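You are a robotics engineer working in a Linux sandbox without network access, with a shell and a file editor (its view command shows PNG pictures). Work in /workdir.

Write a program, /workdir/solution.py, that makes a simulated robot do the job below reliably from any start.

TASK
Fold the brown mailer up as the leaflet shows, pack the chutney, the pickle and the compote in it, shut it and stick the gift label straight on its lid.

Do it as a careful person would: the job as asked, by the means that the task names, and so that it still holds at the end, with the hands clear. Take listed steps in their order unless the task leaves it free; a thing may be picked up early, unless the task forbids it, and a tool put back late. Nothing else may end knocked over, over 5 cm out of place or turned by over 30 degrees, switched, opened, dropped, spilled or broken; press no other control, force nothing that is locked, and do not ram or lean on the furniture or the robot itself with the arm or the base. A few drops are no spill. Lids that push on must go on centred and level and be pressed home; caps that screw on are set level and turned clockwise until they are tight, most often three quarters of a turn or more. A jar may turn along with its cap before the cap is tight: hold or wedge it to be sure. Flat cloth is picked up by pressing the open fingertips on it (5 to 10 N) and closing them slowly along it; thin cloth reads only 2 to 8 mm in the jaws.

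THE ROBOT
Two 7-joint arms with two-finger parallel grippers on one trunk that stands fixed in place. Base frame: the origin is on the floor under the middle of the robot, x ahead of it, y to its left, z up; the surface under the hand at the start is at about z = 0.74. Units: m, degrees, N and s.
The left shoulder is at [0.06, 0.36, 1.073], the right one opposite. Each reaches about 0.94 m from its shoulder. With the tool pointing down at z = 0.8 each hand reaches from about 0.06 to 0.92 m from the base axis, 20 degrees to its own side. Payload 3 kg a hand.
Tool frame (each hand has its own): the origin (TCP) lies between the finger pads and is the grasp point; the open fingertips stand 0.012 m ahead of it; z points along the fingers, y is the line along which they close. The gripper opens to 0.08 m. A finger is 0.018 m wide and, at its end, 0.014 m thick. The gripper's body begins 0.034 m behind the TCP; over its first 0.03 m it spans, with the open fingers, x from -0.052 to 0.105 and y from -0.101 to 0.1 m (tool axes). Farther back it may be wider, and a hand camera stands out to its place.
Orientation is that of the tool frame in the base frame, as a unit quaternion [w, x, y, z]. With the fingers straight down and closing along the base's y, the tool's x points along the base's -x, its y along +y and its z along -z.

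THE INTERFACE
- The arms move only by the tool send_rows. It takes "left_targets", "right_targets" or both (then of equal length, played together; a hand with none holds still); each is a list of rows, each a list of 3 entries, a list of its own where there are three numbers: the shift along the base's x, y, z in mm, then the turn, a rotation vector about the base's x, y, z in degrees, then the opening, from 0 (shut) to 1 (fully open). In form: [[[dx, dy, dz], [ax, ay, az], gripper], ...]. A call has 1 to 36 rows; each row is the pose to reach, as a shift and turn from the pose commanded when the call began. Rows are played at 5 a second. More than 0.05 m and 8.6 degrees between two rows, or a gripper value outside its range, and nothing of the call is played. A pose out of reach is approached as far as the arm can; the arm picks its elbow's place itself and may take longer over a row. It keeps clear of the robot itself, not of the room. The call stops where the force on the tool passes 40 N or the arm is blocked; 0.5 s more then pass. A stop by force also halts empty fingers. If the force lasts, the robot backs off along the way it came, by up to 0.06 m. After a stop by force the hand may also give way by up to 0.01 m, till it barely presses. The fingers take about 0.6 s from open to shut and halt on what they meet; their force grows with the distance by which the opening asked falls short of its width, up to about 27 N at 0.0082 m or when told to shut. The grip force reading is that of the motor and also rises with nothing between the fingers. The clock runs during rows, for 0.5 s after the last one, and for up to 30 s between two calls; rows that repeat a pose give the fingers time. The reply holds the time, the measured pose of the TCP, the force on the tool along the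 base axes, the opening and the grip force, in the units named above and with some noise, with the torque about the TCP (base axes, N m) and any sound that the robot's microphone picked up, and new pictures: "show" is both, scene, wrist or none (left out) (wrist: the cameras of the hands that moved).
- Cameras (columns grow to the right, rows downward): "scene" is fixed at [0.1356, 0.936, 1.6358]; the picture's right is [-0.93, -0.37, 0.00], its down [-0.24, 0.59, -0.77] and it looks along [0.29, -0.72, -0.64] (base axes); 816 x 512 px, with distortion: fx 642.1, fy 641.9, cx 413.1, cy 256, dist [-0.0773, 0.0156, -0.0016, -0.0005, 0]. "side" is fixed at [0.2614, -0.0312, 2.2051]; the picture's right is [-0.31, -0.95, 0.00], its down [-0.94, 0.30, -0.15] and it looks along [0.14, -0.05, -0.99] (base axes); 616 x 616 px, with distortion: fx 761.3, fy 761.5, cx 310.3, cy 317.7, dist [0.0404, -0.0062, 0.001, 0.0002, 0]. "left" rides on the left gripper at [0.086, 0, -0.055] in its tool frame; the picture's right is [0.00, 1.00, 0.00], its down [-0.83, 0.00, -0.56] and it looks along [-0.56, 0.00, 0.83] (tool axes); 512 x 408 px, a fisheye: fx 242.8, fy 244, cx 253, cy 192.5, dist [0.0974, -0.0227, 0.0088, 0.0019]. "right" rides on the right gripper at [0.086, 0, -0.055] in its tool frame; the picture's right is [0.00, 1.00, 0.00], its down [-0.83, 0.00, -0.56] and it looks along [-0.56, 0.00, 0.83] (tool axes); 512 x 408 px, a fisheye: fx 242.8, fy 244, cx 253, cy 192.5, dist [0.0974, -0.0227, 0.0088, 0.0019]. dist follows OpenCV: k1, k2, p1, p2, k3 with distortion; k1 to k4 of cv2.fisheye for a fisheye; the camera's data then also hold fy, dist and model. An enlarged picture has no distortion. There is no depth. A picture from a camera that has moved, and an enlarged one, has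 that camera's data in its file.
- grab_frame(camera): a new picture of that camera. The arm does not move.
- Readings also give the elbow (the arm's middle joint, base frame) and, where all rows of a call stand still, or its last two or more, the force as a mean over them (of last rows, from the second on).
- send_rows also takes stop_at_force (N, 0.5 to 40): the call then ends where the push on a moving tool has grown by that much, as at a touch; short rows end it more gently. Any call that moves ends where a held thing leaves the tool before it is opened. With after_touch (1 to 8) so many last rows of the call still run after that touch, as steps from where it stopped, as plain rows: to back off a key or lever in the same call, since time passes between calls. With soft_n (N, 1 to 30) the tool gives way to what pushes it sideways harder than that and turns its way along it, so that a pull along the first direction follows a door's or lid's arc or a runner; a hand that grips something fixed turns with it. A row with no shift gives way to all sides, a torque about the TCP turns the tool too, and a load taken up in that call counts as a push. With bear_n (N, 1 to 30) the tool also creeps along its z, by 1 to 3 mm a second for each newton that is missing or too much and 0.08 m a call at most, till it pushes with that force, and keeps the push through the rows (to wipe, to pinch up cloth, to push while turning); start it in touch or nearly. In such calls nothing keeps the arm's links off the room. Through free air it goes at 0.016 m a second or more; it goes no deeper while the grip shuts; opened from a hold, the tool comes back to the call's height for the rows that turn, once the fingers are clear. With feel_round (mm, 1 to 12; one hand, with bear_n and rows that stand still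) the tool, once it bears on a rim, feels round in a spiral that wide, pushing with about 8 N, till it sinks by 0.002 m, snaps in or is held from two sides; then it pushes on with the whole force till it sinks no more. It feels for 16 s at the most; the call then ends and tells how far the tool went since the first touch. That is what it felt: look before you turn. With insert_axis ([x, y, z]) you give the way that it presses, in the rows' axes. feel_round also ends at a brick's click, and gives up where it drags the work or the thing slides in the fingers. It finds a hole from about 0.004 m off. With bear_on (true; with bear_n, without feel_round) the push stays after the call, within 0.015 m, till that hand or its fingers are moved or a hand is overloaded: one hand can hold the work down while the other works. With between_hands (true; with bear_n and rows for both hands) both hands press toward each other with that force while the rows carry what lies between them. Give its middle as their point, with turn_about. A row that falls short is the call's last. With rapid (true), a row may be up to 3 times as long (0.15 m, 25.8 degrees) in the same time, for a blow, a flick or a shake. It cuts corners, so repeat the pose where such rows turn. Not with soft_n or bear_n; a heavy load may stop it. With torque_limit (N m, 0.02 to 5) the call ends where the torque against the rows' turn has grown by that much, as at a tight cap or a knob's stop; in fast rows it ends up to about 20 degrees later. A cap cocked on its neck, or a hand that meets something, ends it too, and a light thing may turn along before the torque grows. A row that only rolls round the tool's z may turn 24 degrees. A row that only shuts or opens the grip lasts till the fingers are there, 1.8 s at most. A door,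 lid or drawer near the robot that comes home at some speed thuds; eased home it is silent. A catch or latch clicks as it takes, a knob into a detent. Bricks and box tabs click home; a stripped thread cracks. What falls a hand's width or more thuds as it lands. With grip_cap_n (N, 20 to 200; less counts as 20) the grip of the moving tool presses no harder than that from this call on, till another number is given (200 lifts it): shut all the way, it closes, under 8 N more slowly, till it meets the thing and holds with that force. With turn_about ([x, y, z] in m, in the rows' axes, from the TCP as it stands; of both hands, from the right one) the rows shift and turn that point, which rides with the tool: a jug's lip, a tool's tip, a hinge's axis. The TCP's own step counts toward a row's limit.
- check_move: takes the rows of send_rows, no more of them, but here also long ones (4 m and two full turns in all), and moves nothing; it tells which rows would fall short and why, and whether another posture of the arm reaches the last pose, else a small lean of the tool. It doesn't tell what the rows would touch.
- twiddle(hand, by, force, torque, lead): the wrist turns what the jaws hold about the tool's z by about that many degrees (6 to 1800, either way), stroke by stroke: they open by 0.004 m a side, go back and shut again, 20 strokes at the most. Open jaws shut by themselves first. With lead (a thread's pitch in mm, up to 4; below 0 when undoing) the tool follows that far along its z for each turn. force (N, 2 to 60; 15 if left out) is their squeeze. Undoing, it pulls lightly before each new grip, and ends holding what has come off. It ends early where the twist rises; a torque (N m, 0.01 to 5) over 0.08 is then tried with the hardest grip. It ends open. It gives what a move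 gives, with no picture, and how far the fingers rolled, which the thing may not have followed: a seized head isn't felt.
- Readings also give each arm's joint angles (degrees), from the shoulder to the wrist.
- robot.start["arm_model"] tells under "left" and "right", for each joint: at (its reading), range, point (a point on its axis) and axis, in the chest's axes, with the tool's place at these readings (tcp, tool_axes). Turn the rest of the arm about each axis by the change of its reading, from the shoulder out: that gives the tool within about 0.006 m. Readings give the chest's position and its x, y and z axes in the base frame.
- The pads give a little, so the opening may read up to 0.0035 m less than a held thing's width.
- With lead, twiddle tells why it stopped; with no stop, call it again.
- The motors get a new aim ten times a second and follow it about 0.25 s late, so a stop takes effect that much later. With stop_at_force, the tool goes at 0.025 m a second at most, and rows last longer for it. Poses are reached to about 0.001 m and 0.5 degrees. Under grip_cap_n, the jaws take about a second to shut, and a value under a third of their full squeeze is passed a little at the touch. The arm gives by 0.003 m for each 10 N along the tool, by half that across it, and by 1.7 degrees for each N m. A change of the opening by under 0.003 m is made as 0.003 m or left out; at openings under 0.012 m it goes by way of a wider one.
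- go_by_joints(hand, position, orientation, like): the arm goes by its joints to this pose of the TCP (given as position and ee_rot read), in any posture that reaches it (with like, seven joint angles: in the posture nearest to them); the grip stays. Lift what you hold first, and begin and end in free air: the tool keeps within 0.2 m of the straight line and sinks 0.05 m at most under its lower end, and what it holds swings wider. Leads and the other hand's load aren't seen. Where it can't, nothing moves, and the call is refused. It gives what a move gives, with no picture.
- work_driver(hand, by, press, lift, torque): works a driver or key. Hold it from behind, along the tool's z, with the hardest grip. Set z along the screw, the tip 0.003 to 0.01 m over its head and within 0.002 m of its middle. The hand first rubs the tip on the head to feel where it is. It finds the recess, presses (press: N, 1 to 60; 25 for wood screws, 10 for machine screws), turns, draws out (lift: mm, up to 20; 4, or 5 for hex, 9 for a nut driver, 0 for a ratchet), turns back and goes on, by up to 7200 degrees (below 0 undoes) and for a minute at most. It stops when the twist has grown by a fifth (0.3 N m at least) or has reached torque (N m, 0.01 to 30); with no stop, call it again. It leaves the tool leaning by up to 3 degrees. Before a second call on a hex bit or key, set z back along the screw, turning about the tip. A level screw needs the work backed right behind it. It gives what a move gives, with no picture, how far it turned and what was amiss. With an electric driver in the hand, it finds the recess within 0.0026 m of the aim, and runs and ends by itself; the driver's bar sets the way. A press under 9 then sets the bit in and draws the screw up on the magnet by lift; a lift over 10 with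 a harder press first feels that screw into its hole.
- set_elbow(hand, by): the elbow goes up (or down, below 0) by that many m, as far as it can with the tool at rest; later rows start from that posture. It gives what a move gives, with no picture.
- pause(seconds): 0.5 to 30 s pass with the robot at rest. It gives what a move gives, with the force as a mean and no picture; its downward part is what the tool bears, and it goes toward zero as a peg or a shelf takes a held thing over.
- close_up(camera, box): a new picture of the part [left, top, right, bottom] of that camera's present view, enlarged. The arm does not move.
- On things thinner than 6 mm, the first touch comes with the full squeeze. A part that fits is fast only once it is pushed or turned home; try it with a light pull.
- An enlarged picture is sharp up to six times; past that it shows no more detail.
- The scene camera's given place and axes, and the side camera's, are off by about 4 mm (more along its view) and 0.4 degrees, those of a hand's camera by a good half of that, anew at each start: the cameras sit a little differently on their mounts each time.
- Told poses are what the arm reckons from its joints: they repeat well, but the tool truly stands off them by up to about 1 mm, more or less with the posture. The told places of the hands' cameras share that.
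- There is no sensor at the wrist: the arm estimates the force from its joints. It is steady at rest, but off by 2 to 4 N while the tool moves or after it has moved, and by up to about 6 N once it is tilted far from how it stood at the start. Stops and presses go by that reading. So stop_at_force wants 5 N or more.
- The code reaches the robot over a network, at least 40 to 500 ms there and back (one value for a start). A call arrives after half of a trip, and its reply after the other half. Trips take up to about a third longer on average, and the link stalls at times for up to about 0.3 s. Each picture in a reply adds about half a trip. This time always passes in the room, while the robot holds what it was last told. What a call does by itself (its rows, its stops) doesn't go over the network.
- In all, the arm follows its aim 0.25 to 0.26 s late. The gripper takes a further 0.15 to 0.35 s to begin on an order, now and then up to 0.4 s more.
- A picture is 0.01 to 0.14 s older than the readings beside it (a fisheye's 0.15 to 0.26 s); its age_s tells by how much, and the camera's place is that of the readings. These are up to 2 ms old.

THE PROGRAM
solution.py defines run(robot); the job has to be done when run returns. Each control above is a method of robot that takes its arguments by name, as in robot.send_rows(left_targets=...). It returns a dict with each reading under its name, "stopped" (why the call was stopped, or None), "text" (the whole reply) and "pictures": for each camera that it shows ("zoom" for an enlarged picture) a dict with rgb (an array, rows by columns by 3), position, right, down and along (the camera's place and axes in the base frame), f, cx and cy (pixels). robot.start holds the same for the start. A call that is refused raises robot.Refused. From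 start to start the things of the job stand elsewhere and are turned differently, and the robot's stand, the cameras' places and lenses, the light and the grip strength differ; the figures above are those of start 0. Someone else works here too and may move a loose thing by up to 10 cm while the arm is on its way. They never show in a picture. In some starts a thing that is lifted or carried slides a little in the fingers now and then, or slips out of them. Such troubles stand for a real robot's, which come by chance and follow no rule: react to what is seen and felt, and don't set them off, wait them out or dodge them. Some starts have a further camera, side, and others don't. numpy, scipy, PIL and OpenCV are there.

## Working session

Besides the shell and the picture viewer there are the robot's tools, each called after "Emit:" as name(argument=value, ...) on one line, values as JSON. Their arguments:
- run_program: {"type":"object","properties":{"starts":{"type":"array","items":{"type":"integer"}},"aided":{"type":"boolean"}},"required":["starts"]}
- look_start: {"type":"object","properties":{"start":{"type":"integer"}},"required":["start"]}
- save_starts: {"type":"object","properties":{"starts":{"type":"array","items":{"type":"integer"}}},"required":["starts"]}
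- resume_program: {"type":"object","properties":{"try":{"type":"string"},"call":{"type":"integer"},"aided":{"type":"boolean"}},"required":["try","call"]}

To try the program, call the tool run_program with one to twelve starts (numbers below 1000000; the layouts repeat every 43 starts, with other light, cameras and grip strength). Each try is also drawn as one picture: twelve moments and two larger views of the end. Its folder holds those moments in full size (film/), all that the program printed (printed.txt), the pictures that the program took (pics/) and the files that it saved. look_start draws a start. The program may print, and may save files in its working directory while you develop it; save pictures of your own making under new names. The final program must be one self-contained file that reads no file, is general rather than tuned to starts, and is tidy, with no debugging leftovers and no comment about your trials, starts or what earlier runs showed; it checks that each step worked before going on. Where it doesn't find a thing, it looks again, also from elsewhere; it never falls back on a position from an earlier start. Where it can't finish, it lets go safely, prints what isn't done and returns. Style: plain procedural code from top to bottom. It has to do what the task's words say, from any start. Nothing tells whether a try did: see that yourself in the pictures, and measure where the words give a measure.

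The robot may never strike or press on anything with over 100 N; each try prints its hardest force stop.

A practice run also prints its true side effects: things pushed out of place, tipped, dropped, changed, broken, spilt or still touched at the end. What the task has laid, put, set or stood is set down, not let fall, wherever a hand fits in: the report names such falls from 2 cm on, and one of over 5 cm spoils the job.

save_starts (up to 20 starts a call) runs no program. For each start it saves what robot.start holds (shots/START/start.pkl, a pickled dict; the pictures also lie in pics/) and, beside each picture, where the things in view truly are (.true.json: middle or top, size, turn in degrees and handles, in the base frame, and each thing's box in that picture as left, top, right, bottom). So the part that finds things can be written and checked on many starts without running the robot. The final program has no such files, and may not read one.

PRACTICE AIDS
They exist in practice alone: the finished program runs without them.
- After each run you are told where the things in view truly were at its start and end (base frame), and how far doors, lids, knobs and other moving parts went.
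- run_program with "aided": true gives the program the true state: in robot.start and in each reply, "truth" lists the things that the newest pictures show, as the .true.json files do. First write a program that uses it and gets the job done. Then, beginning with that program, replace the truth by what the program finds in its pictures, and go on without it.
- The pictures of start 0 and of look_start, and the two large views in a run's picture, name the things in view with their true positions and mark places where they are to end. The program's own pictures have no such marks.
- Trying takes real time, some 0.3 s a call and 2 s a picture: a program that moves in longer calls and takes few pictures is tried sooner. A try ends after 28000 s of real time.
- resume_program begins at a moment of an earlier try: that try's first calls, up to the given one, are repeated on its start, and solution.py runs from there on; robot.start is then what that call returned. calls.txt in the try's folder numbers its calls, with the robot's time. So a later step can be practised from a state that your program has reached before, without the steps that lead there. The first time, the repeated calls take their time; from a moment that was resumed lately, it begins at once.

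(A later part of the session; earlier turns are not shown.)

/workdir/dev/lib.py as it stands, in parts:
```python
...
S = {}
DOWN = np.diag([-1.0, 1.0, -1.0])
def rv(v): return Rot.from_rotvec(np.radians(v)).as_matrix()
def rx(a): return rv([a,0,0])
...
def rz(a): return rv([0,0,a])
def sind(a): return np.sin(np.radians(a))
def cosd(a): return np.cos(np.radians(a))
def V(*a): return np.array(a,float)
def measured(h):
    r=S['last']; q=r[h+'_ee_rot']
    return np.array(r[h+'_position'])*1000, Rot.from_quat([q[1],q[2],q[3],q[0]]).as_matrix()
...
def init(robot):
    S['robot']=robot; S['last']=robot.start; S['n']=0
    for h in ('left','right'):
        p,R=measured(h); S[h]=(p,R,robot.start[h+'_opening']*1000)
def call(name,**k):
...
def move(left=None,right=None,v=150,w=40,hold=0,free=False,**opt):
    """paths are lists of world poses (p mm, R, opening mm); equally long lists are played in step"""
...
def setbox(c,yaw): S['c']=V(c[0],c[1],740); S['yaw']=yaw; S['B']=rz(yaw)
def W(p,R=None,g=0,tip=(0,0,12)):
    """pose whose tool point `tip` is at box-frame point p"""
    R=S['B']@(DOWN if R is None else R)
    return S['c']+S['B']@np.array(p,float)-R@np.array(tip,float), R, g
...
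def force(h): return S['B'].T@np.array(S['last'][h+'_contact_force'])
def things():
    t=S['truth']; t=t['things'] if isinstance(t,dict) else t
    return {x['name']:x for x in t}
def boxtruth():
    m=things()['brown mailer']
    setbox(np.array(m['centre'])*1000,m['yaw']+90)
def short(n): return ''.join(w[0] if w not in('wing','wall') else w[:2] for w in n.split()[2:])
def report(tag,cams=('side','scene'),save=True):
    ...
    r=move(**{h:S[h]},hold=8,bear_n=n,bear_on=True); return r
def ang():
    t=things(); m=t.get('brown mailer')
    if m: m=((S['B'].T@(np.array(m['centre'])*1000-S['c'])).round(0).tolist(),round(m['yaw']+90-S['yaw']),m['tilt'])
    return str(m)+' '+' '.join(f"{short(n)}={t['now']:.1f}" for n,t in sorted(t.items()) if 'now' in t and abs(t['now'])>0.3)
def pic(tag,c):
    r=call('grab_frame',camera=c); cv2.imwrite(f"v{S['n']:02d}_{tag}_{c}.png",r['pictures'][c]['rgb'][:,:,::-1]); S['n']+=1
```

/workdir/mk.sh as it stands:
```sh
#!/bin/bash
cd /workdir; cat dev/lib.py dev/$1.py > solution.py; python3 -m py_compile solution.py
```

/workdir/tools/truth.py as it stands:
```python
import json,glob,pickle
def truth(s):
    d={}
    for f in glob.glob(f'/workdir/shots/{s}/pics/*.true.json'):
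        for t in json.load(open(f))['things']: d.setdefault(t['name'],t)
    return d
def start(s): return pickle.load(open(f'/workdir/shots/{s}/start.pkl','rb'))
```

Emit:
run_program(starts=[27,3,8], aided=true)

```text
start 27: the program ran to its end; ended at 63 s after 35 calls; force stops 0; side effects: none; picture: runs/017_start27/film.png
truly, at the start (base frame, m): brown mailer middle [0.475, -0.078, 0.741], turned -90.0 degrees; chutney middle [0.361, 0.209, 0.762], turned 112.0 degrees; brown mailer inside top [0.479, -0.078, 0.743], turned -90.0 degrees; pickle middle [0.619, 0.216, 0.762], turned -152.0 degrees; compote middle [0.414, 0.321, 0.762], turned 88.0 degrees; gift label middle [0.705, -0.345, 0.815], turned -115.0 degrees; brown mailer left inner wall middle [0.474, 0.141, 0.741], turned to 0.0 degrees (shut 90.0, open 0.0); brown mailer left wall top middle [0.474, 0.103, 0.741], turned to 0.0 degrees (shut 90.0, open 0.0); brown mailer left outer wall middle [0.475, 0.065, 0.741], turned to 0.0 degrees (shut 90.0, open 0.0); brown mailer left back ear middle [0.574, 0.058, 0.741], turned to 0.0 degrees (shut 90.0, open 0.0); brown mailer left front ear middle [0.375, 0.057, 0.741], turned to -0.0 degrees (shut 90.0, open 0.0); brown mailer back wall middle [0.576, -0.077, 0.741], turned to -0.0 degrees (shut 90.0, open 0.0); brown mailer right back ear middle [0.575, -0.212, 0.741], turned to 0.0 degrees (shut 90.0, open 0.0); brown mailer left lid wing middle [0.676, 0.046, 0.741], turned to 0.0 degrees (shut 90.0, open 0.0); brown mailer right outer wall middle [0.476, -0.221, 0.741], turned to 0.0 degrees (shut 90.0, open 0.0); brown mailer right wall top middle [0.476, -0.258, 0.741], turned to 0.0 degrees (shut 90.0, open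 0.0)
truly, at the end (base frame, m): brown mailer middle [0.475, -0.073, 0.742], turned -90.0 degrees; chutney middle [0.361, 0.209, 0.762], turned 112.0 degrees; brown mailer inside top [0.479, -0.073, 0.743], turned -90.0 degrees; pickle middle [0.619, 0.216, 0.762], turned -152.0 degrees; compote middle [0.414, 0.321, 0.762], turned 88.0 degrees; gift label middle [0.705, -0.345, 0.815], turned -115.0 degrees; brown mailer left inner wall middle [0.474, 0.145, 0.742], turned to 0.2 degrees (shut 90.0, open 0.0); brown mailer left wall top middle [0.474, 0.108, 0.742], turned to -0.2 degrees (shut 90.0, open 0.0); brown mailer left outer wall middle [0.475, 0.07, 0.742], turned to 0.0 degrees (shut 90.0, open 0.0); brown mailer back wall middle [0.576, -0.073, 0.742], turned to -0.0 degrees (shut 90.0, open 0.0); brown mailer left back ear middle [0.574, 0.062, 0.742], turned to 0.0 degrees (shut 90.0, open 0.0); brown mailer left front ear middle [0.375, 0.061, 0.742], turned to -0.0 degrees (shut 90.0, open 0.0); brown mailer right back ear middle [0.576, -0.208, 0.742], turned to 0.0 degrees (shut 90.0, open 0.0); brown mailer lid middle [0.676, -0.072, 0.741], turned to 0.0 degrees (shut 90.0, open 0.0); brown mailer right lid wing middle [0.677, -0.195, 0.742], turned to 0.0 degrees (shut 90.0, open 0.0); brown mailer right outer wall middle [0.476, -0.216, 0.742], turned to 0.0 degrees (shut 90.0, open 0.0)
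truly, parts that move: brown mailer left inner wall turns from 90 (shut) to 0 (open) degrees: 0 at the start, 0 to 0.2 on the way, 0.2 at the end; brown mailer left wall top turns from 90 (shut) to 0 (open) degrees: 0 at the start, -0.2 to 0 on the way, -0.2 at the end; brown mailer left outer wall turns from 90 (shut) to 0 (open) degrees: 0 at the start, 0 to 0 on the way, 0 at the end; brown mailer left back ear turns from 90 (shut) to 0 (open) degrees: 0 at the start, 0 to 0 on the way, 0 at the end; brown mailer left front ear turns from 90 (shut) to 0 (open) degrees: -0 at the start, -0 to -0 on the way, -0 at the end; brown mailer back wall turns from 90 (shut) to 0 (open) degrees: -0 at the start, -0 to -0 on the way, -0 at the end; brown mailer right back ear turns from 90 (shut) to 0 (open) degrees: 0 at the start, 0 to 0.3 on the way, 0 at the end; brown mailer left lid wing turns from 90 (shut) to 0 (open) degrees: 0 at the start, 0 to 0 on the way, 0 at the end
['', '', 'i', '', '', '', 'lwat', 'liwa', 'lowa', 'riwa', 'lbe', 'lfe', 'rwat', 'rbe', '', 'rowa']
 pressed [-2.4 -1.6 13.5] ([0.0, 0.0, 2.0], 0, 0) 
 closed [-0.5 -3.7 12. ] 0.07 1.0 ([1.0, 2.0, 1.0], 0, 0) 
 rho 10 [ 1.3 -1.9  7. ] 0.0683 0.0 ([1.0, 5.0, 2.0], 0, 0) 
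 rho 22 [ 0.1 -2.6  8.6] 0.0649 0.0 ([1.0, 5.0, 2.0], 0, 0) 
 rho 35 [ 0.7 -5.4 10.7] 0.0643 0.1 ([0.0, 5.0, 2.0], 0, 0) 
 lifted ([0.0, 5.0, 2.0], 0, 0) 
under [ 1.  -1.6  1.3] ([0.0, 0.0, 2.0], 0, 0) 
45 [0.8 0.4 0.6] ([0.0, 0.0, 2.0], 0, 0) 
90 [0.2 1.  0.9] ([0.0, 0.0, 2.0], 0, 0) 
150 [1.1 1.9 2.6] ([0.0, 0.0, 2.0], 0, 0) 
176 [0.3 0.5 0. ] ([0.0, 0.0, 2.0], 0, 0) 
rest ([0.0, 0.0, 2.0], 0, 0) 
back ([0.0, 0.0, 2.0], 0, 0) 
rest ([0.0, 0.0, 2.0], 0, 0) 
back ([0.0, 0.0, 2.0], 0, 0) 
rest ([0.0, 0.0, 2.0], 0, 0) 
back ([0.0, 0.0, 2.0], 0, 0) 
rest ([0.0, 0.0, 2.0], 0, 0)

start 3: the program ran to its end; ended at 67 s after 35 calls; force stops 0; side effects: none; picture: runs/017_start3/film.png
truly, at the start (base frame, m): brown mailer middle [0.506, -0.067, 0.741], turned -56.0 degrees; chutney middle [0.628, 0.22, 0.762], turned -14.0 degrees; brown mailer inside top [0.51, -0.065, 0.743], turned -56.0 degrees; pickle middle [0.466, 0.347, 0.762], turned 111.0 degrees; compote middle [0.797, 0.183, 0.762], turned -123.0 degrees; gift label middle [0.698, -0.33, 0.815], turned -81.0 degrees; brown mailer right outer wall middle [0.587, -0.186, 0.741], turned to 0.0 degrees (shut 90.0, open 0.0); brown mailer right front ear middle [0.5, -0.235, 0.741], turned to -0.0 degrees (shut 90.0, open 0.0); brown mailer right wall top middle [0.608, -0.217, 0.741], turned to 0.0 degrees (shut 90.0, open 0.0); brown mailer front wall middle [0.423, -0.124, 0.741], turned to 0.0 degrees (shut 90.0, open 0.0); brown mailer right back ear middle [0.665, -0.123, 0.741], turned to 0.0 degrees (shut 90.0, open 0.0); brown mailer left lid wing middle [0.604, 0.148, 0.741], turned to 0.0 degrees (shut 90.0, open 0.0); brown mailer left back ear middle [0.513, 0.101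, 0.741], turned to 0.0 degrees (shut 90.0, open 0.0); brown mailer back wall middle [0.59, -0.01, 0.741], turned to -0.0 degrees (shut 90.0, open 0.0); brown mailer right inner wall middle [0.629, -0.248, 0.741], turned to 0.0 degrees (shut 90.0, open 0.0); brown mailer left inner wall middle [0.384, 0.113, 0.741], turned to 0.0 degrees (shut 90.0, open 0.0)
truly, at the end (base frame, m): brown mailer middle [0.504, -0.063, 0.742], turned -56.0 degrees; chutney middle [0.628, 0.221, 0.762], turned -14.0 degrees; brown mailer inside top [0.507, -0.061, 0.743], turned -56.0 degrees; pickle middle [0.466, 0.347, 0.762], turned 111.0 degrees; compote middle [0.797, 0.183, 0.762], turned -123.0 degrees; gift label middle [0.698, -0.33, 0.815], turned -81.0 degrees; brown mailer left inner wall middle [0.381, 0.117, 0.742], turned to 0.2 degrees (shut 90.0, open 0.0); brown mailer left wall top middle [0.402, 0.086, 0.742], turned to -0.2 degrees (shut 90.0, open 0.0); brown mailer left outer wall middle [0.423, 0.055, 0.742], turned to 0.0 degrees (shut 90.0, open 0.0); brown mailer back wall middle [0.587, -0.006, 0.742], turned to -0.0 degrees (shut 90.0, open 0.0); brown mailer left back ear middle [0.51, 0.105, 0.742], turned to 0.0 degrees (shut 90.0, open 0.0); brown mailer left front ear middle [0.345, -0.008, 0.742], turned to -0.0 degrees (shut 90.0, open 0.0); brown mailer right back ear middle [0.662, -0.118, 0.742], turned to 0.0 degrees (shut 90.0, open 0.0); brown mailer lid middle [0.669, 0.05, 0.742], turned to 0.0 degrees (shut 90.0, open 0.0); brown mailer right lid wing middle [0.74, -0.051, 0.742], turned to 0.0 degrees (shut 90.0, open 0.0); brown mailer right outer wall middle [0.584, -0.181, 0.742], turned to 0.0 degrees (shut 90.0, open 0.0)
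truly, parts that move: brown mailer right outer wall turns from 90 (shut) to 0 (open) degrees: 0 at the start, 0 to 0 on the way, 0 at the end; brown mailer right front ear turns from 90 (shut) to 0 (open) degrees: -0 at the start, -0 to -0 on the way, -0 at the end; brown mailer right wall top turns from 90 (shut) to 0 (open) degrees: 0 at the start, 0 to 0 on the way, -0 at the end; brown mailer front wall turns from 90 (shut) to 0 (open) degrees: 0 at the start, 0 to 0 on the way, 0 at the end; brown mailer right back ear turns from 90 (shut) to 0 (open) degrees: 0 at the start, 0 to 0.1 on the way, 0 at the end; brown mailer left lid wing turns from 90 (shut) to 0 (open) degrees: 0 at the start, 0 to 0 on the way, 0 at the end; brown mailer left back ear turns from 90 (shut) to 0 (open) degrees: 0 at the start, 0 to 0 on the way, 0 at the end; brown mailer back wall turns from 90 (shut) to 0 (open) degrees: -0 at the start, -0 to -0 on the way, -0 at the end
['', '', 'i', '', '', '', '', 'liwa', 'lwat', 'lowa', 'riwa', 'lfe', 'lbe', 'rwat', 'rbe', 'rowa']
 pressed [-5.8 -0.4 12.4] ([0.0, 0.0, 2.0], 0, 0) 
 closed [-0.  -5.   8.5] 0.07 3.7 ([1.0, 2.0, 2.0], 0, 0) 
 rho 10 [-0.1 -3.8  4.1] 0.0684 0.0 ([1.0, 3.0, 2.0], 0, 0) 
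 rho 22 [ 1.7 -3.9  5.6] 0.0648 0.1 ([1.0, 3.0, 2.0], 0, 0) 
 rho 35 [ 0.1 -3.7  5.7] 0.0608 0.1 ([1.0, 3.0, 2.0], 0, 0) 
 lifted ([1.0, 4.0, 2.0], 0, 0) 
under [ 0.8 -2.6  0.6] ([0.0, 0.0, 2.0], 0, 0) 
45 [ 0.6 -0.9 -0.9] ([0.0, 0.0, 2.0], 0, 0) 
90 [-0.2 -3.6 -0.9] ([0.0, 0.0, 2.0], 0, 0) 
150 [ 0.9 -1.8 -0.6] ([0.0, 0.0, 2.0], 0, 0) 
176 [0.9 0.2 0.2] ([0.0, 0.0, 2.0], 0, 0) 
rest ([0.0, 0.0, 2.0], 0, 0) 
back ([0.0, 0.0, 2.0], 0, 0) 
rest ([0.0, 0.0, 2.0], 0, 0) 
back ([0.0, 0.0, 2.0], 0, 0) 
rest ([0.0, 0.0, 2.0], 0, 0) 
back ([0.0, 0.0, 2.0], 0, 0) 
rest ([0.0, 0.0, 2.0], 0, 0)

start 8: the program ran to its end; ended at 65 s after 35 calls; force stops 0; side effects: none; picture: runs/017_start8/film.png
truly, at the start (base frame, m): brown mailer middle [0.527, -0.015, 0.741], turned -96.0 degrees; chutney middle [0.416, 0.233, 0.762], turned -170.0 degrees; brown mailer inside top [0.531, -0.016, 0.743], turned -96.0 degrees; pickle middle [0.799, 0.279, 0.762], turned 112.0 degrees; compote middle [0.631, 0.278, 0.762], turned 39.0 degrees; gift label middle [0.663, -0.291, 0.815], turned -122.0 degrees; label feeder middle [0.685, -0.305, 0.777], turned -122.0 degrees; brown mailer right back ear middle [0.611, -0.16, 0.741], turned to 0.0 degrees (shut 90.0, open 0.0); brown mailer right inner wall middle [0.503, -0.232, 0.741], turned to 0.0 degrees (shut 90.0, open 0.0); brown mailer right wall top middle [0.507, -0.195, 0.741], turned to 0.0 degrees (shut 90.0, open 0.0); brown mailer right outer wall middle [0.511, -0.157, 0.741], turned to 0.0 degrees (shut 90.0, open 0.0); brown mailer right lid wing middle [0.714, -0.16, 0.741], turned to 0.0 degrees (shut 90.0, open 0.0); brown mailer left inner wall middle [0.551, 0.202, 0.741], turned to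 0.0 degrees (shut 90.0, open 0.0); brown mailer left front ear middle [0.443, 0.13, 0.741], turned to -0.0 degrees (shut 90.0, open 0.0); brown mailer left wall top middle [0.547, 0.165, 0.741], turned to 0.0 degrees (shut 90.0, open 0.0); brown mailer left outer wall middle [0.543, 0.127, 0.741], turned to 0.0 degrees (shut 90.0, open 0.0)
truly, at the end (base frame, m): brown mailer middle [0.528, -0.008, 0.742], turned -96.0 degrees; chutney middle [0.416, 0.233, 0.762], turned -170.0 degrees; brown mailer inside top [0.532, -0.009, 0.743], turned -96.0 degrees; pickle middle [0.799, 0.279, 0.762], turned 112.0 degrees; compote middle [0.631, 0.278, 0.762], turned 39.0 degrees; gift label middle [0.663, -0.291, 0.815], turned -122.0 degrees; brown mailer left inner wall middle [0.551, 0.209, 0.741], turned to 0.2 degrees (shut 90.0, open 0.0); brown mailer left wall top middle [0.547, 0.172, 0.742], turned to -0.2 degrees (shut 90.0, open 0.0); brown mailer left outer wall middle [0.543, 0.134, 0.742], turned to 0.0 degrees (shut 90.0, open 0.0); brown mailer back wall middle [0.629, -0.019, 0.742], turned to -0.0 degrees (shut 90.0, open 0.0); brown mailer left front ear middle [0.443, 0.136, 0.742], turned to -0.0 degrees (shut 90.0, open 0.0); brown mailer left back ear middle [0.641, 0.116, 0.742], turned to 0.0 degrees (shut 90.0, open 0.0); brown mailer right back ear middle [0.613, -0.153, 0.742], turned to 0.0 degrees (shut 90.0, open 0.0); brown mailer lid middle [0.728, -0.029, 0.741], turned to 0.0 degrees (shut 90.0, open 0.0); brown mailer right lid wing middle [0.716, -0.152, 0.742], turned to 0.0 degrees (shut 90.0, open 0.0); brown mailer right outer wall middle [0.513, -0.151, 0.742], turned to 0.0 degrees (shut 90.0, open 0.0)
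truly, parts that move: brown mailer right back ear turns from 90 (shut) to 0 (open) degrees: 0 at the start, 0 to 0.7 on the way, 0 at the end; brown mailer right inner wall turns from 90 (shut) to 0 (open) degrees: 0 at the start, 0 to 0 on the way, 0 at the end; brown mailer right wall top turns from 90 (shut) to 0 (open) degrees: 0 at the start, 0 to 0 on the way, -0 at the end; brown mailer right outer wall turns from 90 (shut) to 0 (open) degrees: 0 at the start, 0 to 0 on the way, 0 at the end; brown mailer right lid wing turns from 90 (shut) to 0 (open) degrees: 0 at the start, 0 to 0 on the way, 0 at the end; brown mailer left inner wall turns from 90 (shut) to 0 (open) degrees: 0 at the start, 0 to 0.2 on the way, 0.2 at the end; brown mailer left front ear turns from 90 (shut) to 0 (open) degrees: -0 at the start, -0 to -0 on the way, -0 at the end; brown mailer left wall top turns from 90 (shut) to 0 (open) degrees: 0 at the start, -0.2 to 0 on the way, -0.2 at the end
['', '', 'i', '', '', '', '', 'lwat', 'liwa', 'lowa', 'riwa', 'lfe', 'lbe', 'rwat', 'rbe', 'rowa']
 pressed [-1.4 -1.9  8.4] ([0.0, 0.0, 2.0], 0, 0) 
 closed [-2.2 -6.  10. ] 0.0694 0.2 ([0.0, 5.0, 2.0], 0, 0) 
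 rho 10 [-1.7 -2.6  7.1] 0.0685 0.0 ([0.0, 6.0, 2.0], 0, 0) rbe=0.7
 rho 22 [ 0.3 -1.   5.4] 0.0649 0.0 ([0.0, 6.0, 2.0], 0, 0) rbe=0.7
 rho 35 [-1.4 -1.8  5.6] 0.061 0.1 ([0.0, 6.0, 2.0], 0, 0) rbe=0.7
 lifted ([0.0, 7.0, 2.0], 0, 0) rbe=0.7
under [-2.6 -0.4  1.1] ([0.0, 0.0, 2.0], 0, 0) 
45 [-0.2  0.3  0. ] ([0.0, 0.0, 2.0], 0, 0) 
90 [-0.7 -0.5  1.5] ([0.0, 0.0, 2.0], 0, 0) 
150 [-1.1  0.6  0.8] ([0.0, 0.0, 2.0], 0, 0) 
176 [-1.1 -0.9  1.1] ([0.0, 0.0, 2.0], 0, 0) 
rest ([0.0, 0.0, 2.0], 0, 0) 
back ([0.0, 0.0, 2.0], 0, 0) 
rest ([0.0, 0.0, 2.0], 0, 0) 
back ([0.0, 0.0, 2.0], 0, 0) 
rest ([0.0, 0.0, 2.0], 0, 0) 
back ([0.0, 0.0, 2.0], 0, 0) 
rest ([0.0, 0.0, 2.0], 0, 0)
```

```bash
cd /workdir && python3 - <<'E'
import sys; sys.path.insert(0,'tools')
from truth import *
import numpy as np
acc={}
for s in range(43):
    t=truth(s)
    if 'brown mailer' not in t: continue
    m=t['brown mailer']; a=np.radians(m['yaw']+90); R=np.array([[np.cos(a),-np.sin(a)],[np.sin(a),np.cos(a)]])
    for n,x in t.items():
        if 'pivot' in x: acc.setdefault(n,[]).append(R.T@(np.array(x['pivot'][:2])-m['centre'][:2])*1000)
for n,v in acc.items(): print(n,len(v),np.mean(v,0).round(2),np.std(v,0).round(2))
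print([ (n,x.get('axis')) for n,x in truth(3).items() if 'axis' in x][:3])
E
```

```text
brown mailer right lid wing 34 [198.7  -96.83] [0.51 1.2 ]
brown mailer lid 28 [135.45   0.19] [0.4 0.8]
brown mailer right back ear 42 [ 101.75 -104.76] [0.59 0.64]
brown mailer left inner wall 36 [ -0.24 184.09] [0.99 0.45]
brown mailer back wall 32 [66.44  0.18] [0.42 0.55]
brown mailer left wall top 28 [ -0.25 177.43] [1.01 0.44]
brown mailer tuck flap 15 [265.11   0.29] [0.34 1.1 ]
brown mailer left outer wall 18 [ -0.16 108.38] [0.58 0.31]
brown mailer right outer wall 36 [ 3.0000e-02 -1.0831e+02] [0.75 0.45]
brown mailer left back ear 25 [101.66 105.15] [0.72 0.52]
brown mailer right inner wall 27 [ 8.0000e-02 -1.8413e+02] [1.07 0.53]
brown mailer right wall top 32 [ 1.7000e-01 -1.7722e+02] [0.88 0.39]
brown mailer left lid wing 18 [198.79  97.26] [0.61 0.97]
brown mailer right front ear 12 [-101.68 -104.97] [0.73 0.51]
brown mailer front wall 7 [-66.45   0.12] [0.33 0.19]
brown mailer left front ear 12 [-101.66  104.88] [0.75 0.64]
[('brown mailer right outer wall', [-0.83, -0.56, 0.0]), ('brown mailer right front ear', [-0.83, -0.56, 0.0]), ('brown mailer right wall top', [-0.83, -0.56, 0.0])]
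```

```bash
cd /workdir && python3 - <<'E'
import re
s=open('dev/lib.py').read()
old=s[s.index('def boxtruth():'):s.index('def short(n)')]
new='''PIV={'':(0,0),' back wall':(66.5,0),' front wall':(-66.5,0),' left outer wall':(0,108.4),' right outer wall':(0,-108.4)}
FLAT={' lid':(135.4,0),' tuck flap':(265.2,0),' left wall top':(0,177.4),' right wall top':(0,-177.4),' left inner wall':(0,184.2),' right inner wall':(0,-184.2),' left back ear':(101.7,105),' right back ear':(101.7,-105),' left front ear':(-101.7,105),' right front ear':(-101.7,-105),' left lid wing':(198.7,97),' right lid wing':(198.7,-97)}
def boxfit():
    t=things(); A=[];Bw=[]
    for n,p in {**PIV,**FLAT}.items():
        x=t.get('brown mailer'+n)
        if x is None: continue
        q=x.get('pivot',x['centre'])
        if n in FLAT and q[2]>0.7425: continue
        A.append(p); Bw.append(np.array(q[:2])*1000)
    A=np.array(A,float); Bw=np.array(Bw); m=t.get('brown mailer')
    a=A-A.mean(0); b=Bw-Bw.mean(0); sn=(a[:,0]*b[:,1]-a[:,1]*b[:,0]).sum(); cs=(a*b).sum()
    if m: sn+=3000*sind(m['yaw']+90); cs+=3000*cosd(m['yaw']+90)
    yaw=np.degrees(np.arctan2(sn,cs))
    return Bw.mean(0)-rz(yaw)[:2,:2]@A.mean(0),yaw
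def boxtruth(): setbox(*boxfit())
'''
s=s.replace(old,new)
old=s[s.index('def ang():'):s.index('def pic(')]
new='''def ang():
    t=things(); m=t.get('brown mailer',{}); c,yaw=boxfit(); d=S['B'].T@(V(*c,740)-S['c'])
    return f"[{d[0]:.1f} {d[1]:.1f} {yaw-S['yaw']:.1f} t{m.get('tilt')}] "+' '.join(f"{short(n)}={t['now']:.0f}" for n,t in sorted(t.items()) if 'now' in t and abs(t['now'])>0.7)
def flapframe(h,u,R0):
    """h hinge point (box frame), u outward unit vector, R0 upright hand"""
    u=np.array(u,float); ax=np.cross(u,[0,0,1]); sg=np.sign(R0[:,1]@u)
    def pose(s,z,rho=0,g=80):
        return W(V(h[0],h[1],0)+u*s+V(0,0,z),rv(ax*rho)@R0,g,(0,sg*g/2,12))
    return pose
def arc(pose,a,r,rho=0,g=80):
    return pose(r*cosd(a)+1.5*sind(a),1.5+r*sind(a)-1.5*cosd(a),rho,g)
def clearview():
    move(left=(V(400,420,1100),DOWN,80),right=(V(400,-450,1100),DOWN,80)); call('grab_frame',camera='side')
'''
s=s.replace(old,new)
s=s.replace("def short(n): return ''.join(w[0] if w not in('wing','wall') else w[:2] for w in n.split()[2:])",
"def short(n): return {'back wall':'BACK','front wall':'FRONT','lid':'LID','tuck flap':'TUCK'}.get(n[13:]) or ''.join(w[0] for w in n.split()[2:])")
open('dev/lib.py','w').write(s)
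E
cat > dev/e08.py <<'E'
def lift(hand,pose,L,cut,z0=0.3):
    move(**{hand:pose(L+8,40,-4)}); move(**{hand:[pose(L+8,6,-4)]}); move(**{hand:[pose(L+6,z0,-4),pose(L-cut,z0,-4)]},v=25)
    f=force(hand)
    path=[]
    for a in np.arange(5,76,5):
        r=L-np.interp(a,[0,35,65,75],[cut,cut,12,12]); path.append(pose(r*cosd(a),z0+r*sind(a),np.interp(a,[0,40],[-4,-20])))
    move(**{hand:path}); print(hand,L,cut,f,force(hand),ang())
def hold(hand,x,y):
    sg=1 if hand=='left' else -1; R=rx(-sg*12)@rz(-90*sg)@DOWN
    move(**{hand:W((x,y,80),R,80)}); move(**{hand:W((x,y,10),R,80)}); move(**{hand:W((x,y,-3),R,80)},v=25)
def up(hand):
    p,R,g=S[hand]; move(**{hand:(p+V(0,0,90),R,g)})
def run(robot):
    init(robot); clearview(); boxtruth(); print([short(n) for n in things()])
    for hand,other,sg,cuts in (('right','left',-1,(1.5,5,5)),('left','right',1,(3,7,3))):
        hold(other,0,-sg*160)
        for (h,L),cut in zip((((92,sg*105),62),((-92,sg*105),62),((0,sg*181),69.5)),cuts):
            boxtruth(); pose=flapframe(h,(0,sg,0),DOWN)
            move(**{hand:pose(L+8,110,-4)}); lift(hand,pose,L,cut)
            move(**{hand:[pose(L+12,60,-10),pose(L+12,110,-4)]}); print('   rest',ang())
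        up(other)
E
./mk.sh e08
```

```text
(no output)
```

Emit:
run_program(starts=[3], aided=true)

```text
start 3: the program ran to its end; ended at 89 s after 46 calls; force stops 6, the hardest at 48 N; side effects: none; picture: runs/018_start3/film.png
truly, at the start (base frame, m): brown mailer middle [0.506, -0.067, 0.741], turned -56.0 degrees; chutney middle [0.628, 0.22, 0.762], turned -14.0 degrees; brown mailer inside top [0.51, -0.065, 0.743], turned -56.0 degrees; pickle middle [0.466, 0.347, 0.762], turned 111.0 degrees; compote middle [0.797, 0.183, 0.762], turned -123.0 degrees; gift label middle [0.698, -0.33, 0.815], turned -81.0 degrees; brown mailer right outer wall middle [0.587, -0.186, 0.741], turned to 0.0 degrees (shut 90.0, open 0.0); brown mailer right front ear middle [0.5, -0.235, 0.741], turned to -0.0 degrees (shut 90.0, open 0.0); brown mailer right wall top middle [0.608, -0.217, 0.741], turned to 0.0 degrees (shut 90.0, open 0.0); brown mailer front wall middle [0.423, -0.124, 0.741], turned to 0.0 degrees (shut 90.0, open 0.0); brown mailer right back ear middle [0.665, -0.123, 0.741], turned to 0.0 degrees (shut 90.0, open 0.0); brown mailer left lid wing middle [0.604, 0.148, 0.741], turned to 0.0 degrees (shut 90.0, open 0.0); brown mailer left back ear middle [0.513, 0.101, 0.741], turned to 0.0 degrees (shut 90.0, open 0.0); brown mailer back wall middle [0.59, -0.01, 0.741], turned to -0.0 degrees (shut 90.0, open 0.0); brown mailer right inner wall middle [0.629, -0.248, 0.741], turned to 0.0 degrees (shut 90.0, open 0.0); brown mailer left inner wall middle [0.384, 0.113, 0.741], turned to 0.0 degrees (shut 90.0, open 0.0)
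truly, at the end (base frame, m): brown mailer middle [0.508, -0.069, 0.742], turned -56.0 degrees; chutney middle [0.628, 0.22, 0.762], turned -14.0 degrees; brown mailer inside top [0.512, -0.067, 0.743], turned -56.0 degrees; pickle middle [0.466, 0.347, 0.762], turned 111.0 degrees; compote middle [0.797, 0.183, 0.762], turned -123.0 degrees; gift label middle [0.698, -0.33, 0.815], turned -81.0 degrees; brown mailer right wall top middle [0.61, -0.219, 0.742], turned to -0.0 degrees (shut 90.0, open 0.0); brown mailer right outer wall middle [0.589, -0.187, 0.742], turned to 0.0 degrees (shut 90.0, open 0.0); brown mailer left inner wall middle [0.386, 0.112, 0.742], turned to -0.0 degrees (shut 90.0, open 0.0); brown mailer right inner wall middle [0.631, -0.25, 0.742], turned to -0.0 degrees (shut 90.0, open 0.0); brown mailer left wall top middle [0.407, 0.081, 0.742], turned to 0.4 degrees (shut 90.0, open 0.0); brown mailer left outer wall middle [0.428, 0.05, 0.742], turned to -0.0 degrees (shut 90.0, open 0.0); brown mailer right back ear middle [0.667, -0.125, 0.742], turned to 0.0 degrees (shut 90.0, open 0.0); brown mailer right front ear middle [0.501, -0.236, 0.745], turned to 7.4 degrees (shut 90.0, open 0.0); brown mailer left front ear middle [0.35, -0.013, 0.742], turned to 0.0 degrees (shut 90.0, open 0.0); brown mailer left back ear middle [0.515, 0.099, 0.742], turned to 0.0 degrees (shut 90.0, open 0.0)
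truly, parts that move: brown mailer right outer wall turns from 90 (shut) to 0 (open) degrees: 0 at the start, 0 to 0 on the way, 0 at the end; brown mailer right front ear turns from 90 (shut) to 0 (open) degrees: -0 at the start, -0 to 7.4 on the way, 7.4 at the end; brown mailer right wall top turns from 90 (shut) to 0 (open) degrees: 0 at the start, 0 to 0 on the way, -0 at the end; brown mailer front wall turns from 90 (shut) to 0 (open) degrees: 0 at the start, 0 to 0 on the way, 0 at the end; brown mailer right back ear turns from 90 (shut) to 0 (open) degrees: 0 at the start, 0 to 0 on the way, 0 at the end; brown mailer left lid wing turns from 90 (shut) to 0 (open) degrees: 0 at the start, 0 to 0 on the way, 0 at the end; brown mailer left back ear turns from 90 (shut) to 0 (open) degrees: 0 at the start, 0 to 0 on the way, 0 at the end; brown mailer back wall turns from 90 (shut) to 0 (open) degrees: -0 at the start, -0 to -0 on the way, -0 at the end
['', '', 'i', '', '', '', 'rfe']
right 62 1.5 [ 0.3 -4.5  0.1] [ 0.5 -2.4 -0.7] [0.1 0.0 0.0 t0] 
   rest [-0.0 0.0 0.0 t0] 
right 62 5 [ -1.1 -12.2  -0.9] [ 0.9 -1.9 -0.5] [-0.4 0.4 -0.1 t0] rfe=7
   rest [-0.4 0.4 -0.1 t0] rfe=7
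  STOP stopped in row 3 (right hand): the force on the tool passed its limit at 40 N (the readings are from after the stop); the commanded pose is now the measured one
  STOP stopped in row 3 (right hand): the force on the tool passed its limit at 40 N (the readings are from after the stop); the commanded pose is now the measured one
  STOP stopped in row 6 (right hand): the force on the tool passed its limit at 48 N (the readings are from after the stop); the commanded pose is now the measured one
  STOP stopped in row 3 (right hand): the force on the tool passed its limit at 45 N (the readings are from after the stop); the commanded pose is now the measured one
right 69.5 5 [-1.3  1.7  3.7] [-0.8  1.1  4.4] [0.6 -2.1 0.0 t0] 
   rest [0.8 -2.5 0.0 t0] rfe=7
  STOP stopped in row 3 (right hand): the force on the tool passed its limit at 40 N (the readings are from after the stop); the commanded pose is now the measured one
  STOP stopped in row 8 (right hand): the force on the tool passed its limit at 44 N (the readings are from after the stop); the commanded pose is now the measured one
left 62 3 [0.1 1.2 0. ] [1.6 0.2 0. ] [0.1 -0.1 -0.0 t0] rfe=7
   rest [0.1 -0.1 -0.0 t0] rfe=7
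left 62 7 [1.  1.4 0.3] [ 0.1  0.5 -0.2] [-0.1 0.1 0.0 t0] rfe=7
   rest [-0.1 0.1 0.0 t0] rfe=7
left 69.5 3 [ 0.9  1.2 -0.3] [ 0.7  0.3 -1.2] [0.0 -0.0 -0.0 t0] rfe=7
   rest [0.0 0.0 0.0 t0] rfe=7
```

View /workdir/runs/018_start3/film.png

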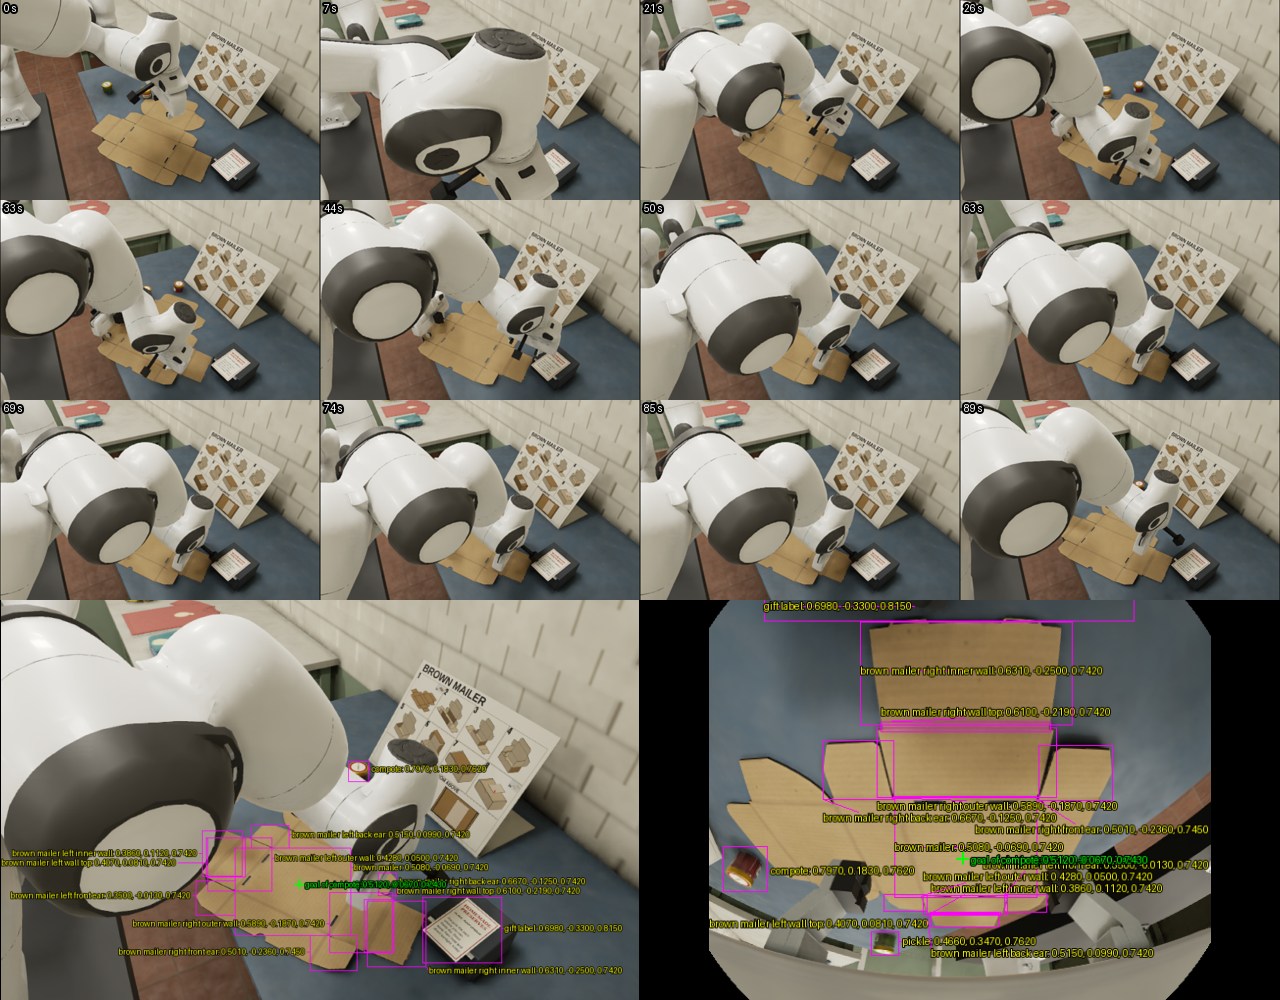

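```bash
cd /workdir && cat > tools/lg.py <<'E'
import sys,json,numpy as np
from scipy.spatial.transform import Rotation as Rot
np.set_printoptions(precision=1,suppress=True,linewidth=200)
d=sys.argv[1]; a,b=int(sys.argv[2]),int(sys.argv[3])
for i,l in enumerate(open(d+'/log.jsonl')):
    if a<=i<b:
        j=json.loads(l); r=j['r']
        for h in ('left','right'):
            if h+'_targets' in j['k']:
                print(i,h[0],len(j['k'][h+'_targets']),'t%.1f'%r['time_s'],np.array(r[h+'_position'])*1000,r[h+'_contact_force'],r[h+'_opening'],r['stopped'] and 'STOP')
E
python3 tools/lg.py runs/018_start3 0 45
```

```text
0 l 12 t3.1 [ 399.9  419.8 1100.2] [0.1, 0.4, -0.4] 0.08 None
0 r 12 t3.1 [ 400.  -449.8 1100.1] [1.2, 1.1, -1.9] 0.08 None
1 l 15 t7.1 [414.7  67.4 831.5] [0.0, 0.7, -0.5] 0.08 None
2 l 3 t8.4 [414.3  67.3 761.5] [-0.6, 0.5, 1.0] 0.08 None
3 l 3 t9.8 [414.2  67.6 756.6] [-3.3, 3.2, 21.8] 0.08 None
4 r 16 t13.7 [ 659.5 -127.1  865.8] [0.2, -1.8, -0.4] 0.08 None
5 r 3 t15.0 [ 659.5 -128.1  795.5] [1.0, -1.0, 0.2] 0.08 None
6 r 2 t16.1 [ 659.1 -128.   762.3] [1.3, 0.0, 0.1] 0.08 None
7 r 4 t17.6 [ 654.4 -120.8  755.9] [2.8, -3.5, 0.1] 0.08 None
8 r 15 t21.3 [630.1 -85.4 813.9] [1.7, -1.7, -0.7] 0.08 None
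9 r 4 t22.9 [ 661.4 -130.9  865.3] [0.8, -0.4, -1.5] 0.08 None
10 r 7 t25.1 [ 506.4 -231.4  864.6] [2.3, 0.4, 0.1] 0.08 None
11 r 3 t26.4 [ 507.  -231.3  795.4] [1.4, 0.2, 0.5] 0.08 None
12 r 2 t27.6 [ 507.2 -231.7  761.1] [0.8, 0.1, 1.2] 0.08 None
13 r 5 t29.3 [ 501.3 -224.1  756.4] [5.9, -10.7, -0.9] 0.08 None
14 r 15 t33.0 [ 478.  -188.3  813.9] [1.8, -1.1, -0.5] 0.08 None
15 r 4 t34.5 [ 508.9 -234.8  864.8] [1.7, -1.2, -1.3] 0.08 None
16 r 5 t36.2 [ 629.8 -249.1  864.8] [-0.6, 0.8, -0.4] 0.08 None
17 r 3 t37.5 [ 629.2 -248.9  830.7] [1.3, 0.7, 1.2] 0.0796 STOP
18 r 3 t38.7 [ 635.7 -248.7  829.3] [-1.6, 2.0, 2.3] 0.0796 STOP
19 r 18 t40.4 [ 637.5 -249.8  826.5] [-2.0, 0.7, 3.7] 0.0796 STOP
20 r 17 t41.6 [ 638.8 -250.   826.5] [-1.3, 0.5, 4.4] 0.0796 STOP
21 r 4 t43.9 [ 630.9 -252.2  865.1] [0.5, -0.3, -1.0] 0.08 None
22 l 3 t45.2 [413.8  67.9 846.3] [0.9, 1.0, -1.1] 0.08 None
23 r 12 t48.3 [ 596.8 -202.1  832.3] [2.4, -0.6, 0.7] 0.08 None
24 r 3 t49.7 [ 597.2 -201.   787.2] [0.3, -0.9, -0.5] 0.08 STOP
25 r 8 t52.0 [ 604.4 -205.4  774.7] [0.0, -0.9, -0.1] 0.08 STOP
26 l 12 t55.1 [507.9  96.4 872.5] [0.0, 1.1, 0.6] 0.08 None
27 l 3 t56.4 [507.7  95.7 801.7] [-0.1, 0.7, 0.5] 0.08 None
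28 l 2 t57.6 [508.2  96.3 768. ] [-0.7, 0.7, 0.5] 0.08 None
29 l 4 t59.1 [514.2  87.  762.2] [-0.6, 1.0, 0.0] 0.08 None
30 l 15 t62.8 [536.5  53.  821.1] [1.2, 1.1, 0.0] 0.08 None
31 l 4 t64.3 [505.4  99.2 872.1] [0.4, 0.1, -0.9] 0.08 None
32 l 7 t66.5 [355.3  -6.8 872.4] [1.3, 0.6, 0.9] 0.08 None
33 l 3 t67.8 [355.7  -7.9 802.3] [0.4, 0.9, -0.1] 0.08 None
34 l 2 t68.9 [355.2  -7.5 768.3] [0.6, 1.0, 0.1] 0.08 None
35 l 5 t70.6 [363.9 -19.8 762. ] [0.0, 1.7, 0.3] 0.08 None
36 l 15 t74.3 [384.2 -49.8 820.6] [-0.2, 0.5, -0.2] 0.08 None
37 l 4 t75.8 [352.9  -4.  871.6] [1.0, 0.7, 0.2] 0.08 None
38 l 5 t77.6 [384.5 113.4 872.2] [0.1, 0.3, 0.7] 0.08 None
39 l 3 t78.9 [384.8 113.1 802. ] [0.5, 0.6, 0.9] 0.08 None
40 l 2 t80.1 [385.  113.4 767.8] [0.2, 1.7, 0.3] 0.08 None
41 l 4 t81.6 [390.7 104.6 761.9] [0.1, 1.5, -0.3] 0.08 None
42 l 15 t85.3 [416.9  66.  827.5] [0.4, 0.6, -1.2] 0.08 None
43 l 5 t87.0 [381.9 117.1 872. ] [0.5, 0.9, -0.9] 0.08 None
44 r 3 t89.1 [ 603.3 -202.9  864.2] [1.9, 0.2, -0.8] 0.08 None
```

```bash
cd /workdir
cat dev/e05.py; cat runs/015_start27/printed.txt | cut -c1-200 | head -40; python3 - <<'E'
import sys; sys.path.insert(0,'tools')
from truth import *
import numpy as np
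for s in range(43):
    t=truth(s)
    if 'brown mailer' not in t: print(s,'none'); continue
    m=t['brown mailer']; a=np.radians(m['yaw']+90); R=np.array([[np.cos(a),-np.sin(a)],[np.sin(a),np.cos(a)]])
    f=lambda n:(R.T@(np.array(t[n]['centre'][:2])-m['centre'][:2])*1000).round().astype(int).tolist() if n in t else None
    print(s,[int(v*1000) for v in m['centre'][:2]],int(m['yaw']+90),'lab',f('gift label'),int(t['gift label']['yaw']-m['yaw']) if 'gift label' in t else '',f('chutney'),f('pickle'),f('compote'))
E
```

```text
def run(robot):
    init(robot); S['truth']=robot.start['truth']; boxtruth()
    RH=rx(35)@rz(-90)@DOWN
    Q=lambda y,z,t=-4: W((-92,y,z),rx(t)@DOWN,80,(0,40,12))
    move(right=W((-100,-95,120),RH,0,(-9,0,12)),left=Q(180,120))
    pic('a','scene')
    move(right=W((-100,-95,8),RH,0,(-9,0,12)),left=Q(180,30))
    move(right=W((-100,-95,-4),RH,0,(-9,0,12)),v=15); print(force('right'))
    ear=lambda: things()['brown mailer left front ear']['now']
    def pt(a):
        L=np.interp(a,[0,55,90,180],[59,59,45,45])
        return Q(105+L*cosd(a)+np.interp(a,[55,90,150],[0,1.5,0]),1+L*sind(a)+np.interp(a,[90,150],[0,2]))
    for top in (50,70,90,110,130,150,165):
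        e=ear()
        if e<55: move(left=[Q(175,1+59*sind(e)),pt(e)],v=50)
        move(left=[pt(a) for a in np.linspace(min(e,top),top,int((top-e)/6)+2)]); print(top,force('left'),ang())
        if top>90: move(left=[pt(a) for a in np.arange(top,80,-10)])
        move(left=Q(175,40),hold=1); print('   released',ang())
    call('pause',seconds=5); print(ang())
    call('pause',seconds=10); print(ang())
[-2.1  0.6 23.1]
50 [-1.6  7.9  6.8] ([0.0, 0.0, 2.0], 0, 0) lfe=49.7
   released ([0.0, 0.0, 2.0], 0, 0) lfe=20.6
70 [-0.4  0.9  0.8] ([0.0, 0.0, 2.0], 0, 0) lfe=72.6
   released ([0.0, 0.0, 2.0], 0, 0) lfe=34.2
90 [0.  0.2 1.1] ([0.0, 0.0, 2.0], 0, 0) lfe=88.8
   released ([0.0, 0.0, 2.0], 0, 0) lfe=42.8
110 [-0.8  0.8  1.5] ([0.0, 0.0, 2.0], 0, 0) lfe=110.1
   released ([0.0, 0.0, 2.0], 0, 0) lfe=54.9
130 [-3.7 19.7 11.2] ([1.0, -1.0, 2.0], 0, 0) lfe=124.1
   released ([1.0, -1.0, 2.0], 0, 0) lfe=62.9
  off left [3.5 7.4 6.4] []
150 [-2.7 27.1 15.3] ([1.0, -5.0, 2.0], 0, 0) lfe=139.0
   released ([1.0, -4.0, 2.0], 0, 0) lfe=71.6
  off left [3.7 8.  6.8] []
165 [-2.4 28.6 15.3] ([2.0, -7.0, 2.0], 0, 0) lfe=156.1
   released ([2.0, -4.0, 2.0], 0, 0) lfe=80.7
([2.0, -4.0, 2.0], 0, 0) lfe=80.7
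([2.0, -4.0, 2.0], 0, 0) lfe=80.7
0 [431, -148] -20 lab [139, -304] 16 [-140, 415] [105, 275] [-148, 276]
1 [453, -102] 6 lab [224, -280] 12 [186, 208] [185, 325] [334, 203]
2 [429, 69] 19 lab [-136, -414] 1 [66, 289] [330, 148] [212, 252]
3 [506, -67] 34 lab [12, -325] -25 [262, 170] [198, 366] [381, 45]
4 [453, -190] 21 lab [95, -339] 12 [128, 442] [266, 295] [221, 217]
5 [416, -31] -8 lab [237, -348] -24 [153, 233] [269, 227] [-96, 418]
6 [485, 149] -23 lab [234, -424] 52 [182, 252] [-155, 206] [95, 223]
7 [427, -150] 21 lab [-72, -347] -2 [115, 301] [388, 44] [115, 428]
8 [527, -15] -6 lab [164, -260] -26 [-136, 235] [240, 321] [73, 302]
9 [377, -46] 15 lab [174, -339] -26 [161, 278] [232, 394] [377, 84]
10 [464, 30] -10 lab [197, -334] 20 [65, 363] [-61, 312] [-153, 368]
11 [522, 47] -15 lab [188, -369] -6 [104, 388] [28, 284] [145, 211]
12 [461, -50] 9 lab [57, -423] 5 [311, 120] [162, 371] [226, 260]
13 [495, -60] -25 lab [290, -176] -4 [-181, 385] [44, 322] [121, 367]
14 [409, 19] 18 lab [-5, -338] -52 [295, 164] [166, 294] [44, 308]
15 [522, -123] 23 lab [-27, -329] -59 [23, 413] [164, 275] [249, 194]
16 [378, -93] -11 lab [342, -294] 26 [-107, 296] [109, 208] [179, 368]
17 [394, 37] 7 lab [225, -263] 27 [100, 336] [-18, 312] [261, 283]
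18 [538, -155] -6 lab [99, -322] 24 [-93, 396] [2, 330] [133, 259]
19 [480, 62] 2 lab [270, -365] 10 [-38, 318] [316, 177] [163, 237]
20 [396, 33] -1 lab [109, -311] 9 [-67, 307] [145, 284] [235, 350]
21 [480, -53] 5 lab [186, -283] -5 [59, 360] [184, 351] [238, 215]
22 [417, -13] -5 lab [135, -372] 44 [-109, 355] [-130, 262] [125, 348]
23 [462, -92] -11 lab [278, -217] -21 [-39, 320] [158, 314] [-146, 352]
24 [372, -148] -14 lab [266, -214] 40 [-96, 375] [43, 401] [-110, 205]
25 [440, -19] -31 lab [333, -326] 50 [-82, 270] [115, 315] [-182, 243]
26 [485, -4] -10 lab [275, -256] 22 [112, 285] [47, 437] [-99, 337]
27 [475, -78] 0 lab [230, -267] -25 [-114, 287] [144, 294] [-61, 399]
28 [456, -24] -26 lab [337, -196] -13 [58, 360] [-211, 159] [113, 229]
29 [514, 15] -4 lab [268, -346] -8 [-102, 355] [32, 343] [133, 253]
30 [521, -65] -20 lab [311, -303] -5 [-166, 260] [-70, 302] [196, 288]
31 [465, -100] -10 lab [14, -327] 2 [136, 319] [-161, 392] [69, 439]
32 [403, 1] 13 lab [128, -340] -23 [76, 325] [215, 279] [318, 226]
33 [388, 74] -6 lab [142, -402] 33 [157, 165] [-89, 320] [161, 273]
34 [423, -53] 8 lab [165, -406] -43 [16, 284] [232, 251] [70, 353]
35 [566, -125] -36 lab [271, -212] 7 [-307, 201] [-193, 275] [-116, 319]
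36 [482, -32] -25 lab [312, -206] 3 [-151, 273] [-51, 340] [72, 305]
37 [365, 42] 9 lab [-3, -472] 21 [152, 251] [241, 201] [369, 27]
38 [429, -21] 9 lab [111, -355] -2 [97, 406] [283, 326] [162, 297]
39 [375, 4] 4 lab [203, -326] 35 [-1, 332] [147, 359] [225, 230]
40 [464, -79] 20 lab [-74, -355] -41 [-3, 347] [209, 268] [72, 302]
41 [555, -159] -20 lab [365, -201] -15 [38, 376] [-202, 364] [-45, 334]
42 [456, -21] -17 lab [332, -235] -8 [-156, 164] [-81, 338] [41, 374]
```

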